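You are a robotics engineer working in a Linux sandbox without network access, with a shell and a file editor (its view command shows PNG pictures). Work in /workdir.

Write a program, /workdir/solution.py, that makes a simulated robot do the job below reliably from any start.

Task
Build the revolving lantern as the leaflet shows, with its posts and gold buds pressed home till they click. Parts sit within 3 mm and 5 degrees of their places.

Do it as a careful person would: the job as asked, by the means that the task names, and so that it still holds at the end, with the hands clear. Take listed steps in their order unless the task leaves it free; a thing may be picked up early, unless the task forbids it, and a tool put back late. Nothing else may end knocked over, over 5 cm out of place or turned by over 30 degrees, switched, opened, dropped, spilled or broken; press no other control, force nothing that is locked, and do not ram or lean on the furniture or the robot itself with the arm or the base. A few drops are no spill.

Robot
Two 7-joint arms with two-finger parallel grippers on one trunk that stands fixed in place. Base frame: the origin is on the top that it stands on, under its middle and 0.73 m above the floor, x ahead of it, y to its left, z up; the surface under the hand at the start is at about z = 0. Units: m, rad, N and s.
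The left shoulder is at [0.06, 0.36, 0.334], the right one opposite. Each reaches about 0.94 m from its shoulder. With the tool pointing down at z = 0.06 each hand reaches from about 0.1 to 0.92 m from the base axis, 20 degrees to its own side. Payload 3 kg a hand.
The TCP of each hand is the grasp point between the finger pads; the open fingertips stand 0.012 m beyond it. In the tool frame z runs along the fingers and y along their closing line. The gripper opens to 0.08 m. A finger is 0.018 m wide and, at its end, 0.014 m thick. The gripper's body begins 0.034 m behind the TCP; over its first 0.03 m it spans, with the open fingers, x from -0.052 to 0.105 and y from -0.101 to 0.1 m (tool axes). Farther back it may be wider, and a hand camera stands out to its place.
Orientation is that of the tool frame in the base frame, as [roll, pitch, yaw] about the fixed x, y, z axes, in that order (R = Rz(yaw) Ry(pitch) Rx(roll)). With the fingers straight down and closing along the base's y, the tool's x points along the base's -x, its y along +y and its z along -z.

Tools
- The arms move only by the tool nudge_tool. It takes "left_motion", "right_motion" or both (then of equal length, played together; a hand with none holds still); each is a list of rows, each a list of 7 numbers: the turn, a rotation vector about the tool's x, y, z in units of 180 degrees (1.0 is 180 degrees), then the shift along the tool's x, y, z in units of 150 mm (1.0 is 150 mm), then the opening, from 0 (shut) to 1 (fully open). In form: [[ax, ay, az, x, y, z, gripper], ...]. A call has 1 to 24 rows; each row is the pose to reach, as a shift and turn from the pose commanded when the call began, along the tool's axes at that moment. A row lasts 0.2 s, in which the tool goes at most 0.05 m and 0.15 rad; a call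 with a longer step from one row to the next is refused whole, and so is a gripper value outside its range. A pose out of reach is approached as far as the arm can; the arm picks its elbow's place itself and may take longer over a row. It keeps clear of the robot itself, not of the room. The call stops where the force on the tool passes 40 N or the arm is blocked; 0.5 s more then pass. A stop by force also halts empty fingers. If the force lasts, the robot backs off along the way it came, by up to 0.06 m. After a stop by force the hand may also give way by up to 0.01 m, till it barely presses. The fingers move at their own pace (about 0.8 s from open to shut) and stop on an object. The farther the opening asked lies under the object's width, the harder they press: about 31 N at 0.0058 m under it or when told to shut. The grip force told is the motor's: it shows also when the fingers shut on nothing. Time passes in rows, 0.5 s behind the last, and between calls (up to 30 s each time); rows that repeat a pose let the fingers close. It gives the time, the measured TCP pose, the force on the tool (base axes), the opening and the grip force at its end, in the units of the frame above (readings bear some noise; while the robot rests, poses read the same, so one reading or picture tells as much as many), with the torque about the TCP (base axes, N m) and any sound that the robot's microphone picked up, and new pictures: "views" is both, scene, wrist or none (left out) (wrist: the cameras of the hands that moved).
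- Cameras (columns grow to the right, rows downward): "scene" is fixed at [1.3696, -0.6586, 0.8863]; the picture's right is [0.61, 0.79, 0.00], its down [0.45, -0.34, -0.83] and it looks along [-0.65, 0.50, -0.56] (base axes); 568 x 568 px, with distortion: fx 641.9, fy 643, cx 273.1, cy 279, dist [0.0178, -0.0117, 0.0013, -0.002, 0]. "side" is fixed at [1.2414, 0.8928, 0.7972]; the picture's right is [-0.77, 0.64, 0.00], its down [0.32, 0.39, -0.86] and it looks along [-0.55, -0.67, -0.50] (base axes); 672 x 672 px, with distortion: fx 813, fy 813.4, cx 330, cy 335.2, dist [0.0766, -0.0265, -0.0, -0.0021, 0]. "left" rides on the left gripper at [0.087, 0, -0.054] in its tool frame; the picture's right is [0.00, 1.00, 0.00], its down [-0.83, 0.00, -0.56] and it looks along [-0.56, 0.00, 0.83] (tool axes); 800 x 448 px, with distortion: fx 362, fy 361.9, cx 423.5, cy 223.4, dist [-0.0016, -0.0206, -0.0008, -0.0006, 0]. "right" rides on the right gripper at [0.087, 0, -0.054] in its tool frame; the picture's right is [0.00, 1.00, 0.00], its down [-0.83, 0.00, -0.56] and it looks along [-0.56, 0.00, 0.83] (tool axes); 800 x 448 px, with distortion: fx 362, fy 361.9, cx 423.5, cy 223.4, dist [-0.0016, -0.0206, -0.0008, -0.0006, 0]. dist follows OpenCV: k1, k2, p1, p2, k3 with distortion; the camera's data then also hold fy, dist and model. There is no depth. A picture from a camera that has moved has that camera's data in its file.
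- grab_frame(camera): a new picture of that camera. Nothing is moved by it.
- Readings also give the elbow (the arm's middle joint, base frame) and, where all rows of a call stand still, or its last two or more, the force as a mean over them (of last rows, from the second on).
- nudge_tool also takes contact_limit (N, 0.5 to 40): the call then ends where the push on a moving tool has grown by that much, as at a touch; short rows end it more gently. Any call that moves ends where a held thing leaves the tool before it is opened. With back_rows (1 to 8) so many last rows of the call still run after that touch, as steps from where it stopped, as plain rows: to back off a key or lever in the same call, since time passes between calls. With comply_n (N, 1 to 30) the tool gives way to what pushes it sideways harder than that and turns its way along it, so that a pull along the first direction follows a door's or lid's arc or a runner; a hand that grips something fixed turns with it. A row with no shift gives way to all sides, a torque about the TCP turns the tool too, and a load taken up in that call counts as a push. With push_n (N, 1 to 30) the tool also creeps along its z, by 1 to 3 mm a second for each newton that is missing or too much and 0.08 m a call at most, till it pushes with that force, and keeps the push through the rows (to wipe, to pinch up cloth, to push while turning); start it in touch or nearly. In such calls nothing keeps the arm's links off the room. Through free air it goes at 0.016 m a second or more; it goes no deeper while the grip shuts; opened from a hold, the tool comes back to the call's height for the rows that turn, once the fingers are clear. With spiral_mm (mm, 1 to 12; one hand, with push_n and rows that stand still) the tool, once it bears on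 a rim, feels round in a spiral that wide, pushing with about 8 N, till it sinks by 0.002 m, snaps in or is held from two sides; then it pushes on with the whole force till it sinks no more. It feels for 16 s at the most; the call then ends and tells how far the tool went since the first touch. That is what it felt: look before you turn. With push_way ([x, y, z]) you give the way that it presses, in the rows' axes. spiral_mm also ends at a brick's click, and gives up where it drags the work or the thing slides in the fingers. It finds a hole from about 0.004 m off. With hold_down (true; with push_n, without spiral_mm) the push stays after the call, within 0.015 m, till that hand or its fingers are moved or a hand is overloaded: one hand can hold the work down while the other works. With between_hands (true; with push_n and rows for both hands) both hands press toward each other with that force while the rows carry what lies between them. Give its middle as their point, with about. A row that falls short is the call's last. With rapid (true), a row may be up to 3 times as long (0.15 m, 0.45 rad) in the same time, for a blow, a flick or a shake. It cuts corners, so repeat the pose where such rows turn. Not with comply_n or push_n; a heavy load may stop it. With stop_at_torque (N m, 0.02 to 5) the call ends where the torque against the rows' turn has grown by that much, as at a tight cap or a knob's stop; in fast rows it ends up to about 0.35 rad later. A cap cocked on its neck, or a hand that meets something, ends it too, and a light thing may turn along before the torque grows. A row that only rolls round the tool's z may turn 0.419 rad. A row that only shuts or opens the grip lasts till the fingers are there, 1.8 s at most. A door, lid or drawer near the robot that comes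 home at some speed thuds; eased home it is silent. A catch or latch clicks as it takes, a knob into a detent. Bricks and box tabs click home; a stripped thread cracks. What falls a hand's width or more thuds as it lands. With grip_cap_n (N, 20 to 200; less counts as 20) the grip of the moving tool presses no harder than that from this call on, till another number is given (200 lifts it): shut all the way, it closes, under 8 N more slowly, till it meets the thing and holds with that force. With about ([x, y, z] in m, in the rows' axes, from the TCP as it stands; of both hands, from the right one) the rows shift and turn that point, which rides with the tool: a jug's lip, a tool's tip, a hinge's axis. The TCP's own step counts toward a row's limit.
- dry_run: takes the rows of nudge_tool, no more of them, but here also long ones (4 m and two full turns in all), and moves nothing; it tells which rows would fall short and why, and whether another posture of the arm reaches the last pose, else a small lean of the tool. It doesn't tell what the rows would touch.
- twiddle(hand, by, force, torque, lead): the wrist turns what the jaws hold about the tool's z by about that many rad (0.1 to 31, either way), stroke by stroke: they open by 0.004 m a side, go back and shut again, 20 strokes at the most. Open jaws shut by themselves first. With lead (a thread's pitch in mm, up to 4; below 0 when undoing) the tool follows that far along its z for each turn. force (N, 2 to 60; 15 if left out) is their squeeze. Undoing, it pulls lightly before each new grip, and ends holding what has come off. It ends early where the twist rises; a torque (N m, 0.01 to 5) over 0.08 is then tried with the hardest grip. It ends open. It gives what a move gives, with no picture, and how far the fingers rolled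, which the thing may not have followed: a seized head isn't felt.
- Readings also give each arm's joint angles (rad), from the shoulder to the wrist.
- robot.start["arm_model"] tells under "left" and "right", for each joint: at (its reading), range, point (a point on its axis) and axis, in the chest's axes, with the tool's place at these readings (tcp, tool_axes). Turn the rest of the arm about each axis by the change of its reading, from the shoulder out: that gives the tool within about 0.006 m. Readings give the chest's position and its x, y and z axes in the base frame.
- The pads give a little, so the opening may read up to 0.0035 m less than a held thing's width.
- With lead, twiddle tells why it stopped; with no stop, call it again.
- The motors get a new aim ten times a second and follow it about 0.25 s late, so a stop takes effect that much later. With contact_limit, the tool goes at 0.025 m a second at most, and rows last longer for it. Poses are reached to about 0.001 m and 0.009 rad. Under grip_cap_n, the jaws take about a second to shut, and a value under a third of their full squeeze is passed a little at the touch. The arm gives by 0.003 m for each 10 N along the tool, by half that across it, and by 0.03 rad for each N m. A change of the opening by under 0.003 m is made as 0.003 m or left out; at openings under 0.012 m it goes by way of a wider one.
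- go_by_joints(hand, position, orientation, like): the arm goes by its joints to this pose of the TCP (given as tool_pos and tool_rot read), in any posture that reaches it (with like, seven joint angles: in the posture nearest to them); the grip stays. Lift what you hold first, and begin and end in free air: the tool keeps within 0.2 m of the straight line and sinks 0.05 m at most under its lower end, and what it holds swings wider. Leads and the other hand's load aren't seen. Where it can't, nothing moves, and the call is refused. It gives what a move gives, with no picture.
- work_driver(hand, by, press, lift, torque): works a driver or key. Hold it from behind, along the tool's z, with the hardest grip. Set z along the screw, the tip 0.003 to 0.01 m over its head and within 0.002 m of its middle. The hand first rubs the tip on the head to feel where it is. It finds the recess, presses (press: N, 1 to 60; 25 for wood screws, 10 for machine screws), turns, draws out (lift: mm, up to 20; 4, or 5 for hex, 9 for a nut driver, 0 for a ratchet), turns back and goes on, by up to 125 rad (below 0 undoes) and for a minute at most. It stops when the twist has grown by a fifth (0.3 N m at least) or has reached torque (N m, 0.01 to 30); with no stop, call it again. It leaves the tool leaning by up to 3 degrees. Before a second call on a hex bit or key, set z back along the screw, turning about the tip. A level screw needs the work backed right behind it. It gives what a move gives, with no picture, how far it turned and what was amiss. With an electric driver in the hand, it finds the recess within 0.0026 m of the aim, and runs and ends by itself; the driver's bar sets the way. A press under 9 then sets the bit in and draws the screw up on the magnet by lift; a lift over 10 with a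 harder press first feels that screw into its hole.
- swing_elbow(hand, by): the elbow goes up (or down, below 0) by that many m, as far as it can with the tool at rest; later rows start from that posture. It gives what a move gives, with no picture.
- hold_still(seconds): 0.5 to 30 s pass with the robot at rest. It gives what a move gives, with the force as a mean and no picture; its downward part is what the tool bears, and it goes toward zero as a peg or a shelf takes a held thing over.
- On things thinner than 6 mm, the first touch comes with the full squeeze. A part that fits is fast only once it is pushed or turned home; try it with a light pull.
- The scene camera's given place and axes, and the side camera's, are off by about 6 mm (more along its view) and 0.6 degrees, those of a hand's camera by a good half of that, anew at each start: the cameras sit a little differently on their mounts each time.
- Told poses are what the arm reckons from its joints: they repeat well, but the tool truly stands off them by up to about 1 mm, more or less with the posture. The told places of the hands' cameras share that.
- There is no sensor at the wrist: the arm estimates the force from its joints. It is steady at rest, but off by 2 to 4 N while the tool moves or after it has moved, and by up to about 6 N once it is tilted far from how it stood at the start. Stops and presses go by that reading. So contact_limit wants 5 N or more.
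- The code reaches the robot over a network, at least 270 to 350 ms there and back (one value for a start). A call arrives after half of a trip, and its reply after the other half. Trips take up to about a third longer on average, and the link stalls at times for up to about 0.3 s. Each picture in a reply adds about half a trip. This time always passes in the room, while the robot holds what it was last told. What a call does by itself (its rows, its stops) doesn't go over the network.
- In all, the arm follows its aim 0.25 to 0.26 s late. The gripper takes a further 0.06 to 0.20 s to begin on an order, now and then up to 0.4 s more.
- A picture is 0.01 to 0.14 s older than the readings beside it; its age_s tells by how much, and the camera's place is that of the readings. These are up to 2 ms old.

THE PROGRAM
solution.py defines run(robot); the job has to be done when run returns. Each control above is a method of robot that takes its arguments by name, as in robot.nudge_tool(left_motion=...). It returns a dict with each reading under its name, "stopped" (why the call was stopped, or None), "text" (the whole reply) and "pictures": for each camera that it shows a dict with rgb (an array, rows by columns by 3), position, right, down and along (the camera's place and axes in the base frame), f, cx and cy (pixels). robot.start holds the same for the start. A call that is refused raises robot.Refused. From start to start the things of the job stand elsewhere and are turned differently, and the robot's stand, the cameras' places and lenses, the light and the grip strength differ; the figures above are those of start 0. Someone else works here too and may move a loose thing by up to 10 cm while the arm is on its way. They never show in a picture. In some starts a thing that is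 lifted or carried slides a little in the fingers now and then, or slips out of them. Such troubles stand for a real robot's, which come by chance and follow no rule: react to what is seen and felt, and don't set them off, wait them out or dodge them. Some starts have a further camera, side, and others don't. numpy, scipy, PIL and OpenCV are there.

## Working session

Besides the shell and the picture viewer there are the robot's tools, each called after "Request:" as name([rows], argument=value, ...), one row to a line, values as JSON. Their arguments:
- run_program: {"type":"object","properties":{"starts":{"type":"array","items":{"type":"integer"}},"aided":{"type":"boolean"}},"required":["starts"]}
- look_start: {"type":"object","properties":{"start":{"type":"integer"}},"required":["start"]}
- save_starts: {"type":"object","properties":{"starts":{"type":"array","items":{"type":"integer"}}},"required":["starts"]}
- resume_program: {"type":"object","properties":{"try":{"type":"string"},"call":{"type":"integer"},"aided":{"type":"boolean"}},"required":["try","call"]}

Start 0 reads:
clock: 0.0
left_tool_pos: [0.5511, 0.2164, 0.3659]
left_tool_rot: [-3.142, 0.0, 3.141]
left_wrist_force: [0.0, 0.0, 0.0]
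left_moment: [0.0, 0.0, 0.0]
left_opening: 0.08
left_grip_force: 0.0
left_joint angles: [0.194, -0.133, 0.087, 2.133, 0.014, 1.14, 0.276]
left_elbow: [0.0982, 0.345, 0.6578]
right_tool_pos: [0.5626, -0.4022, 0.3237]
right_tool_rot: [3.142, 0.0, 3.141]
right_wrist_force: [0.0, 0.0, 0.0]
right_moment: [0.0, 0.0, 0.0]
right_opening: 0.08
right_grip_force: 0.1
right_joint angles: [-0.093, -0.119, 0.009, 2.229, 0.002, 1.03, -0.086]
right_elbow: [0.104, -0.363, 0.6578]
chest position: [0.0, -0.0001, 0.334]
chest axes: [[1.0, 0.0, 0.0], [0.0, 1.0, 0.0], [0.0, 0.0, 1.0]]
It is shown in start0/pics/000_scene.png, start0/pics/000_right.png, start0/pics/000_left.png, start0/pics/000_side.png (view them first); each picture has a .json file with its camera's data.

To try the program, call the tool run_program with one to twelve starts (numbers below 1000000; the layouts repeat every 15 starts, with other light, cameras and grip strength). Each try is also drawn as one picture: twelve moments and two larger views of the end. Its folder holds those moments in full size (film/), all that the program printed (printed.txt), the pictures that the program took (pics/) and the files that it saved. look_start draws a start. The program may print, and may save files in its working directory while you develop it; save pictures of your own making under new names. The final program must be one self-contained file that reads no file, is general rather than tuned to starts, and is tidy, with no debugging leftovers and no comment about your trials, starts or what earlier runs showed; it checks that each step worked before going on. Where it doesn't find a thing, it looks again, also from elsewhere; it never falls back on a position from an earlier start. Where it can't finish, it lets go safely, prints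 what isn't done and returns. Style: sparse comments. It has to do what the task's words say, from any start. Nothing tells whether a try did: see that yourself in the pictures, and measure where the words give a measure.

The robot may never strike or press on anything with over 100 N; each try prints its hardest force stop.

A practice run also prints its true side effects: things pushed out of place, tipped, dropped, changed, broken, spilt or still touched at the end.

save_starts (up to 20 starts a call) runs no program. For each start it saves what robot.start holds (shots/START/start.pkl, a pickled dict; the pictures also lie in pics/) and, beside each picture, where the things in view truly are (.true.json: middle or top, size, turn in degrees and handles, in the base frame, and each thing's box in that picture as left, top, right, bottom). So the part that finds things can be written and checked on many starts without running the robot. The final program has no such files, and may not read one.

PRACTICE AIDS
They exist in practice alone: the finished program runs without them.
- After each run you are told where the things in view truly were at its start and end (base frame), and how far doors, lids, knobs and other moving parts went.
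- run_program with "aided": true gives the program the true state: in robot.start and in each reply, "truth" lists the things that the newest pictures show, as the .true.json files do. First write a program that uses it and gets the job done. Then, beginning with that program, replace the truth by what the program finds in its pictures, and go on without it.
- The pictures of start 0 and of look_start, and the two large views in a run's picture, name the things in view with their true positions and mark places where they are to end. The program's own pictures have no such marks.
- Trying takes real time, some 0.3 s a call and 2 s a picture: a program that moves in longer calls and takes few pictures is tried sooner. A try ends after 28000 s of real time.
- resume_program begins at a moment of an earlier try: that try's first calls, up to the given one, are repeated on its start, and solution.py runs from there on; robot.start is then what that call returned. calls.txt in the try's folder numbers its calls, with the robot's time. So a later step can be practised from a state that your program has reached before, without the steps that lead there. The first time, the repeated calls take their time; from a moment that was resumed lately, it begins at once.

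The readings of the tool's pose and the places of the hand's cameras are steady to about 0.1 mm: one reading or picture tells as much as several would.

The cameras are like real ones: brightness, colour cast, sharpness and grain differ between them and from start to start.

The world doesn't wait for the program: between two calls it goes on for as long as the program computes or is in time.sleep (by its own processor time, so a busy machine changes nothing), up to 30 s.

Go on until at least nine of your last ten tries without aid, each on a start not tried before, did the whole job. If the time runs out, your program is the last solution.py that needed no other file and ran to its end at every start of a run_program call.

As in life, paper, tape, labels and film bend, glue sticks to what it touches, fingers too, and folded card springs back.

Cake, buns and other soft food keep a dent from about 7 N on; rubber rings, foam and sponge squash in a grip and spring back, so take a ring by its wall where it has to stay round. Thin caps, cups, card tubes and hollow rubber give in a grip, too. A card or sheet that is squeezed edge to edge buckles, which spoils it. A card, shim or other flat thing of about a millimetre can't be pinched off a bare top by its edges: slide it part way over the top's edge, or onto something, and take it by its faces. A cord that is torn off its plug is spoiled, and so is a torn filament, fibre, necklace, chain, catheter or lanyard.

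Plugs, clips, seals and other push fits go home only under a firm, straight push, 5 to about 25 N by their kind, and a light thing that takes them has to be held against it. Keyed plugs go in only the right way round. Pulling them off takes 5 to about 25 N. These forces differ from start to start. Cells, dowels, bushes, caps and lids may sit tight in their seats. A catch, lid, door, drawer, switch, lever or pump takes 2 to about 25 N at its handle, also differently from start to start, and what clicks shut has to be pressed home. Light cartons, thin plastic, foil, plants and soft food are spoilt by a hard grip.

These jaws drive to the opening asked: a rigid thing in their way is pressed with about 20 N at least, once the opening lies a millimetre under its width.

```bash
cd /workdir; ls -laR . | head -50; cat start0/pics/*.json; nproc; free -g; python3 -c "import cv2, numpy, scipy; print(cv2.__version__, numpy.__version__, scipy.__version__)"; pip list 2>/dev/null
```

```text
.:
total 16
drwxr-xr-x  4 agent agent 4096 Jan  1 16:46 .
drwxr-xr-x 22 root  root  4096 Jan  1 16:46 ..
drwxr-xr-x  2 agent agent 4096 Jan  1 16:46 pics
drwxr-xr-x  3 agent agent 4096 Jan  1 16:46 start0

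./pics:
total 8
drwxr-xr-x 2 agent agent 4096 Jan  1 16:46 .
drwxr-xr-x 4 agent agent 4096 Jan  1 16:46 ..

./start0:
total 12
drwxr-xr-x 3 agent agent 4096 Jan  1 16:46 .
drwxr-xr-x 4 agent agent 4096 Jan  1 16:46 ..
drwxr-xr-x 2 agent agent 4096 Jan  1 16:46 pics

./start0/pics:
total 2164
drwxr-xr-x 2 agent agent   4096 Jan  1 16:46 .
drwxr-xr-x 3 agent agent   4096 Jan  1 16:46 ..
-rw-r--r-- 1 agent agent    275 Jan  1  1970 000_left.json
-rw-r--r-- 1 agent agent 504024 Jan  1  1970 000_left.png
-rw-r--r-- 1 agent agent    277 Jan  1  1970 000_right.json
-rw-r--r-- 1 agent agent 430373 Jan  1  1970 000_right.png
-rw-r--r-- 1 agent agent    276 Jan  1  1970 000_scene.json
-rw-r--r-- 1 agent agent 496002 Jan  1  1970 000_scene.png
-rw-r--r-- 1 agent agent    274 Jan  1  1970 000_side.json
-rw-r--r-- 1 agent agent 749029 Jan  1  1970 000_side.png
{"position": [0.4648, 0.2163, 0.4192], "right": [0.0005, 1.0, 0.0009], "down": [0.8268, -0.001, 0.5627], "along": [0.5627, 0.0005, -0.8268], "f": 362.0, "cx": 423.5, "cy": 223.4, "fy": 361.9, "dist": [-0.0016, -0.0206, -0.0008, -0.0006, 0], "model": "radial", "age_s": 0.093}{"position": [0.4761, -0.4011, 0.3771], "right": [0.0002, 1.0, 0.0018], "down": [0.8266, -0.0012, 0.5628], "along": [0.5628, 0.0014, -0.8266], "f": 362.0, "cx": 423.5, "cy": 223.4, "fy": 361.9, "dist": [-0.0016, -0.0206, -0.0008, -0.0006, 0], "model": "radial", "age_s": 0.084}{"position": [1.3696, -0.6586, 0.8863], "right": [0.6103, 0.7922, 0.0], "down": [0.4473, -0.3446, -0.8253], "along": [-0.6538, 0.5037, -0.5646], "f": 641.9, "cx": 273.1, "cy": 279.0, "fy": 643.0, "dist": [0.0178, -0.0117, 0.0013, -0.002, 0], "model": "radial", "age_s": 0.079}{"position": [1.2414, 0.8928, 0.7972], "right": [-0.7724, 0.6351, 0.0], "down": [0.3198, 0.3889, -0.864], "along":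 [-0.5487, -0.6674, -0.5035], "f": 813.0, "cx": 330.0, "cy": 335.2, "fy": 813.4, "dist": [0.0766, -0.0265, -0.0, -0.0021, 0], "model": "radial", "age_s": 0.085}2
               total        used        free      shared  buff/cache   available
Mem:               3           0           3           0           0           3
Swap:              0           0           0
4.12.0 2.3.5 1.16.1
```

View /workdir/start0/pics/000_scene.png

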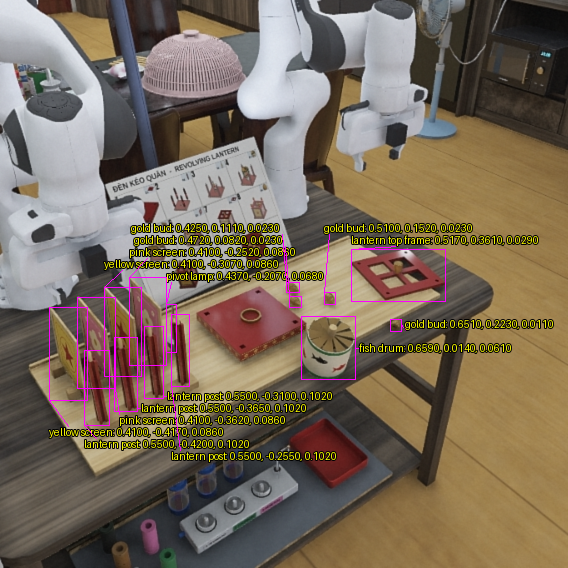

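View /workdir/start0/pics/000_right.png

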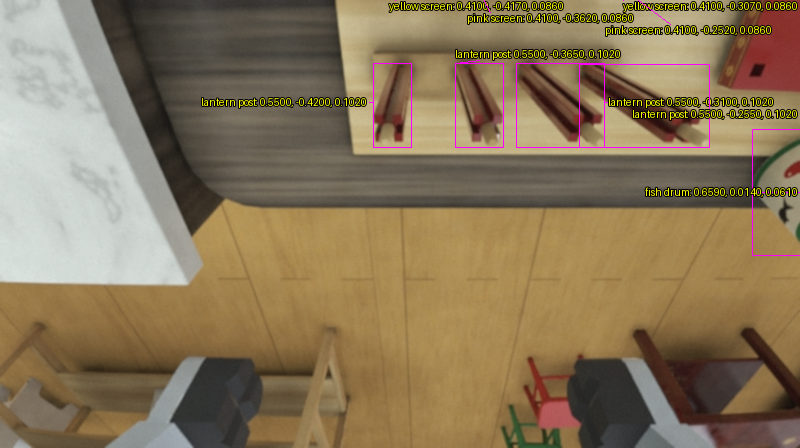

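View /workdir/start0/pics/000_left.png

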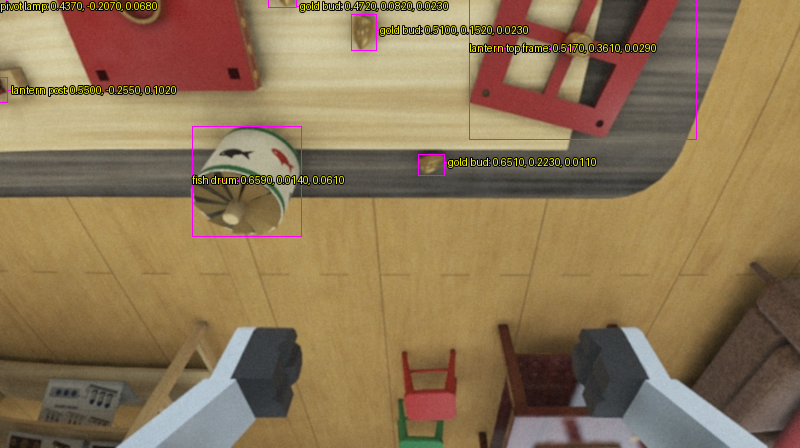

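View /workdir/start0/pics/000_side.png

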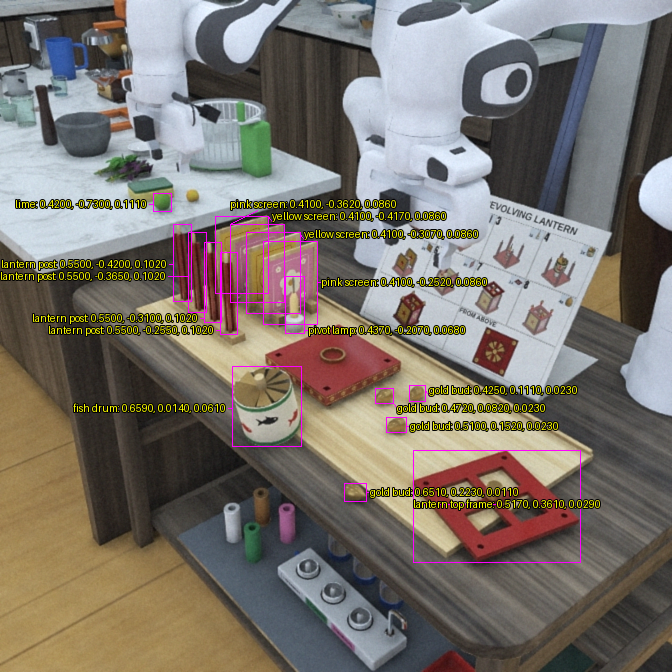

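Request:
save_starts(starts=[0,1,2,3,4,5,6,7,8,9,10,11,12,13,14])

```text
shots/0: start.pkl, pics/000_scene.true.json, pics/000_right.true.json, pics/000_left.true.json, pics/000_side.true.json
shots/1: start.pkl, pics/000_scene.true.json, pics/000_right.true.json, pics/000_left.true.json, pics/000_side.true.json
shots/2: start.pkl, pics/000_scene.true.json, pics/000_right.true.json, pics/000_left.true.json, pics/000_side.true.json
shots/3: start.pkl, pics/000_scene.true.json, pics/000_right.true.json, pics/000_left.true.json, pics/000_side.true.json
shots/4: start.pkl, pics/000_scene.true.json, pics/000_right.true.json, pics/000_left.true.json, pics/000_side.true.json
shots/5: start.pkl, pics/000_scene.true.json, pics/000_right.true.json, pics/000_left.true.json, pics/000_side.true.json
shots/6: start.pkl, pics/000_scene.true.json, pics/000_right.true.json, pics/000_left.true.json, pics/000_side.true.json
shots/7: start.pkl, pics/000_scene.true.json, pics/000_right.true.json, pics/000_left.true.json, pics/000_side.true.json
shots/8: start.pkl, pics/000_scene.true.json, pics/000_right.true.json, pics/000_left.true.json, pics/000_side.true.json
shots/9: start.pkl, pics/000_scene.true.json, pics/000_right.true.json, pics/000_left.true.json, pics/000_side.true.json
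shots/10: start.pkl, pics/000_scene.true.json, pics/000_right.true.json, pics/000_left.true.json, pics/000_side.true.json
shots/11: start.pkl, pics/000_scene.true.json, pics/000_right.true.json, pics/000_left.true.json, pics/000_side.true.json
shots/12: start.pkl, pics/000_scene.true.json, pics/000_right.true.json, pics/000_left.true.json, pics/000_side.true.json
shots/13: start.pkl, pics/000_scene.true.json, pics/000_right.true.json, pics/000_left.true.json, pics/000_side.true.json
shots/14: start.pkl, pics/000_scene.true.json, pics/000_right.true.json, pics/000_left.true.json, pics/000_side.true.json
```

```bash
cd /workdir; ls shots/0 shots/0/pics; cat shots/0/pics/000_scene.true.json; echo; python3 -c "
import pickle
d=pickle.load(open('shots/0/start.pkl','rb'))
for k,v in d.items():
    if k=='pictures':
        for c,p in v.items(): print(c,{a:(b if a!='rgb' else b.shape) for a,b in p.items()})
    else: print(k,repr(v))
"
```

```text
shots/0:
pics
start.pkl

shots/0/pics:
000_left.json
000_left.png
000_left.true.json
000_right.json
000_right.png
000_right.true.json
000_scene.json
000_scene.png
000_scene.true.json
000_side.json
000_side.png
000_side.true.json
{"time_s": 0.0, "things": [{"name": "pivot lamp", "centre": [0.437, -0.207, 0.068], "size": [0.036, 0.036, 0.112], "yaw": 63.0, "tilt": 0, "foot_top_z": [0.012, 0.124], "box": [166, 304, 176, 352]}, {"name": "fish drum", "centre": [0.659, 0.014, 0.061], "size": [0.092, 0.092, 0.105], "yaw": 60.0, "tilt": 12, "foot_top_z": [-0.003, 0.125], "box": [301, 316, 355, 379]}, {"name": "yellow screen", "centre": [0.41, -0.417, 0.086], "size": [0.127, 0.004, 0.14], "yaw": -180.0, "tilt": 2, "foot_top_z": [0.016, 0.156], "box": [49, 307, 87, 400]}, {"name": "yellow screen", "centre": [0.41, -0.307, 0.086], "size": [0.127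, 0.004, 0.14], "yaw": -180.0, "tilt": 2, "foot_top_z": [0.016, 0.156], "box": [104, 287, 141, 376]}, {"name": "pink screen", "centre": [0.41, -0.362, 0.086], "size": [0.127, 0.004, 0.14], "yaw": -180.0, "tilt": 2, "foot_top_z": [0.016, 0.156], "box": [77, 297, 115, 388]}, {"name": "pink screen", "centre": [0.41, -0.252, 0.086], "size": [0.127, 0.004, 0.14], "yaw": -180.0, "tilt": 2, "foot_top_z": [0.016, 0.156], "box": [129, 277, 166, 365]}, {"name": "lantern top frame", "centre": [0.517, 0.361, 0.029], "size": [0.164, 0.164, 0.034], "yaw": -104.0, "tilt": 0, "foot_top_z": [0.012, 0.046], "box": [351, 249, 445, 301]}, {"name": "lantern post", "centre": [0.55, -0.42, 0.102], "size": [0.016, 0.016, 0.176], "yaw": 90.0, "tilt": 0, "foot_top_z": [0.014, 0.19], "box": [84, 350, 109, 425]}, {"name": "lantern post", "centre": [0.55, -0.365, 0.102], "size": [0.016, 0.016, 0.176], "yaw": 90.0, "tilt": 0, "foot_top_z": [0.014, 0.19], "box": [114, 337, 137, 411]}, {"name": "lantern post", "centre": [0.55, -0.31, 0.102], "size": [0.016, 0.016, 0.176], "yaw": 90.0, "tilt": 0, "foot_top_z": [0.014, 0.19], "box": [144, 326, 163, 398]}, {"name": "lantern post", "centre": [0.55, -0.255, 0.102], "size": [0.016, 0.016, 0.176], "yaw": 90.0, "tilt": 0, "foot_top_z": [0.014, 0.19], "box": [171, 314, 189, 386]}, {"name": "gold bud", "centre": [0.472, 0.082, 0.023], "size": [0.022, 0.022, 0.03], "yaw": -91.0, "tilt": 90, "foot_top_z": [0.009, 0.036], "box": [289, 296, 301, 307]}, {"name": "gold bud", "centre": [0.51, 0.152, 0.023], "size": [0.022, 0.022, 0.03], "yaw": -105.0, "tilt": 90, "foot_top_z": [0.009, 0.036], "box": [324, 292, 335, 304]}, {"name": "gold bud", "centre": [0.425, 0.111, 0.023], "size": [0.022, 0.022, 0.03], "yaw": 107.0, "tilt": 90, "foot_top_z": [0.009, 0.036], "box": [286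, 282, 299, 292]}, {"name": "gold bud", "centre": [0.651, 0.223, 0.011], "size": [0.022, 0.022, 0.03], "yaw": -154.0, "tilt": 90, "foot_top_z": [-0.003, 0.024], "box": [390, 319, 401, 331]}, {"name": "lime", "centre": [0.42, -0.73, 0.111], "size": [0.04, 0.04, 0.041], "yaw": 100.0, "tilt": 0, "foot_top_z": [0.09, 0.131]}]}
stopped None
text 'clock: 0.0\nleft_tool_pos: [0.5511, 0.2164, 0.3659]\nleft_tool_rot: [-3.142, 0.0, 3.141]\nleft_wrist_force: [0.0, 0.0, 0.0]\nleft_moment: [0.0, 0.0, 0.0]\nleft_opening: 0.08\nleft_grip_force: 0.0\nleft_joint angles: [0.194, -0.133, 0.087, 2.133, 0.014, 1.14, 0.276]\nleft_elbow: [0.0982, 0.345, 0.6578]\nright_tool_pos: [0.5626, -0.4022, 0.3237]\nright_tool_rot: [3.142, 0.0, 3.141]\nright_wrist_force: [0.0, 0.0, 0.0]\nright_moment: [0.0, 0.0, 0.0]\nright_opening: 0.08\nright_grip_force: 0.1\nright_joint angles: [-0.093, -0.119, 0.009, 2.229, 0.002, 1.03, -0.086]\nright_elbow: [0.104, -0.363, 0.6578]\nchest position: [0.0, -0.0001, 0.334]\nchest axes: [[1.0, 0.0, 0.0], [0.0, 1.0, 0.0], [0.0, 0.0, 1.0]]'
clock 0.0
left_tool_pos [0.5511, 0.2164, 0.3659]
left_tool_rot [-3.142, 0.0, 3.141]
left_wrist_force [0.0, 0.0, 0.0]
left_moment [0.0, 0.0, 0.0]
left_opening 0.08
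left_grip_force 0.0
left_joint angles [0.194, -0.133, 0.087, 2.133, 0.014, 1.14, 0.276]
left_elbow [0.0982, 0.345, 0.6578]
right_tool_pos [0.5626, -0.4022, 0.3237]
right_tool_rot [3.142, 0.0, 3.141]
right_wrist_force [0.0, 0.0, 0.0]
right_moment [0.0, 0.0, 0.0]
right_opening 0.08
right_grip_force 0.1
right_joint angles [-0.093, -0.119, 0.009, 2.229, 0.002, 1.03, -0.086]
right_elbow [0.104, -0.363, 0.6578]
chest position [0.0, -0.0001, 0.334]
chest axes [[1.0, 0.0, 0.0], [0.0, 1.0, 0.0], [0.0, 0.0, 1.0]]
scene {'position': array([ 1.3696, -0.6586,  0.8863]), 'right': array([0.6103, 0.7922, 0.    ]), 'down': array([ 0.4473, -0.3446, -0.8253]), 'along': array([-0.6538,  0.5037, -0.5646]), 'f': 641.9, 'cx': 273.1, 'cy': 279.0, 'fy': 643.0, 'dist': array([ 0.0178, -0.0117,  0.0013, -0.002 ,  0.    ]), 'model': 'radial', 'age_s': 0.079, 'rgb': (568, 568, 3)}
right {'position': array([ 0.4761, -0.4011,  0.3771]), 'right': array([2.0e-04, 1.0e+00, 1.8e-03]), 'down': array([ 0.8266, -0.0012,  0.5628]), 'along': array([ 0.5628,  0.0014, -0.8266]), 'f': 362.0, 'cx': 423.5, 'cy': 223.4, 'fy': 361.9, 'dist': array([-0.0016, -0.0206, -0.0008, -0.0006,  0.    ]), 'model': 'radial', 'age_s': 0.084, 'rgb': (448, 800, 3)}
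left {'position': array([0.4648, 0.2163, 0.4192]), 'right': array([5.e-04, 1.e+00, 9.e-04]), 'down': array([ 0.8268, -0.001 ,  0.5627]), 'along': array([ 5.627e-01,  5.000e-04, -8.268e-01]), 'f': 362.0, 'cx': 423.5, 'cy': 223.4, 'fy': 361.9, 'dist': array([-0.0016, -0.0206, -0.0008, -0.0006,  0.    ]), 'model': 'radial', 'age_s': 0.093, 'rgb': (448, 800, 3)}
side {'position': array([1.2414, 0.8928, 0.7972]), 'right': array([-0.7724,  0.6351,  0.    ]), 'down': array([ 0.3198,  0.3889, -0.864 ]), 'along': array([-0.5487, -0.6674, -0.5035]), 'f': 813.0, 'cx': 330.0, 'cy': 335.2, 'fy': 813.4, 'dist': array([ 0.0766, -0.0265, -0.    , -0.0021,  0.    ]), 'model': 'radial', 'age_s': 0.085, 'rgb': (672, 672, 3)}
arm_model {'left': {'at': [0.19408, -0.13265, 0.08674, 2.13297, 0.01309, 1.14022, 0.27506], 'range': [[-2.86234, 2.86234], [-1.72788, 1.72788], [-2.86234, 2.86234], [0.10472, 3.03687], [-2.86234, 2.86234], [-0.57596, 3.12414], [-3.64774, 2.07694]], 'point': [[0.06, 0.36, 0.0], [0.06, 0.36, 0.0], [0.019, 0.3681, 0.3133], [0.0975, 0.3453, 0.3241], [0.4663, 0.2402, 0.239], [0.4663, 0.2402, 0.239], [0.551, 0.2163, 0.132]], 'axis': [[0.0, 0.0, -1.0], [0.193, 0.9812, 0.0], [0.1298, -0.0255, -0.9912], [0.2766, 0.9609, 0.0115], [-0.8748, 0.2468, 0.4169], [0.2713, 0.9625, -0.0005], [-0.0003, 0.0006, 1.0]], 'slides': [False, False, False, False, False, False, False], 'tcp': [0.551, 0.2162, 0.032], 'tool_axes': [[-1.0, -0.0003, -0.0003], [-0.0003, 1.0, -0.0006], [0.0003, -0.0006, -1.0]]}, 'right': {'at': [-0.09303, -0.11833, 0.00908, 2.22931, 0.00122, 1.03062, -0.085], 'range': [[-2.86234, 2.86234], [-1.72788, 1.72788], [-2.86234, 2.86234], [0.10472, 3.03687], [-2.86234, 2.86234], [-0.57596, 3.12414], [-3.64774, 2.07694]], 'point': [[0.06, -0.36, 0.0], [0.06, -0.36, 0.0], [0.0229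, -0.3565, 0.3138], [0.1045, -0.3634, 0.3236], [0.4749, -0.3947, 0.1968], [0.4749, -0.3947, 0.1968], [0.5626, -0.4022, 0.0899]], 'axis': [[0.0, 0.0, 1.0], [0.0928, 0.9957, 0.0], [-0.1176, 0.011, 0.993], [0.0839, 0.9965, -0.0011], [0.8546, -0.0725, -0.5143], [0.0845, 0.9964, 0.0], [0.0001, -0.0001, -1.0]], 'slides': [False, False, False, False, False, False, False], 'tcp': [0.5626, -0.4022, -0.0101], 'tool_axes': [[-1.0, -0.0003, -0.0001], [-0.0003, 1.0, -0.0001], [0.0001, -0.0001, -1.0]]}}
```

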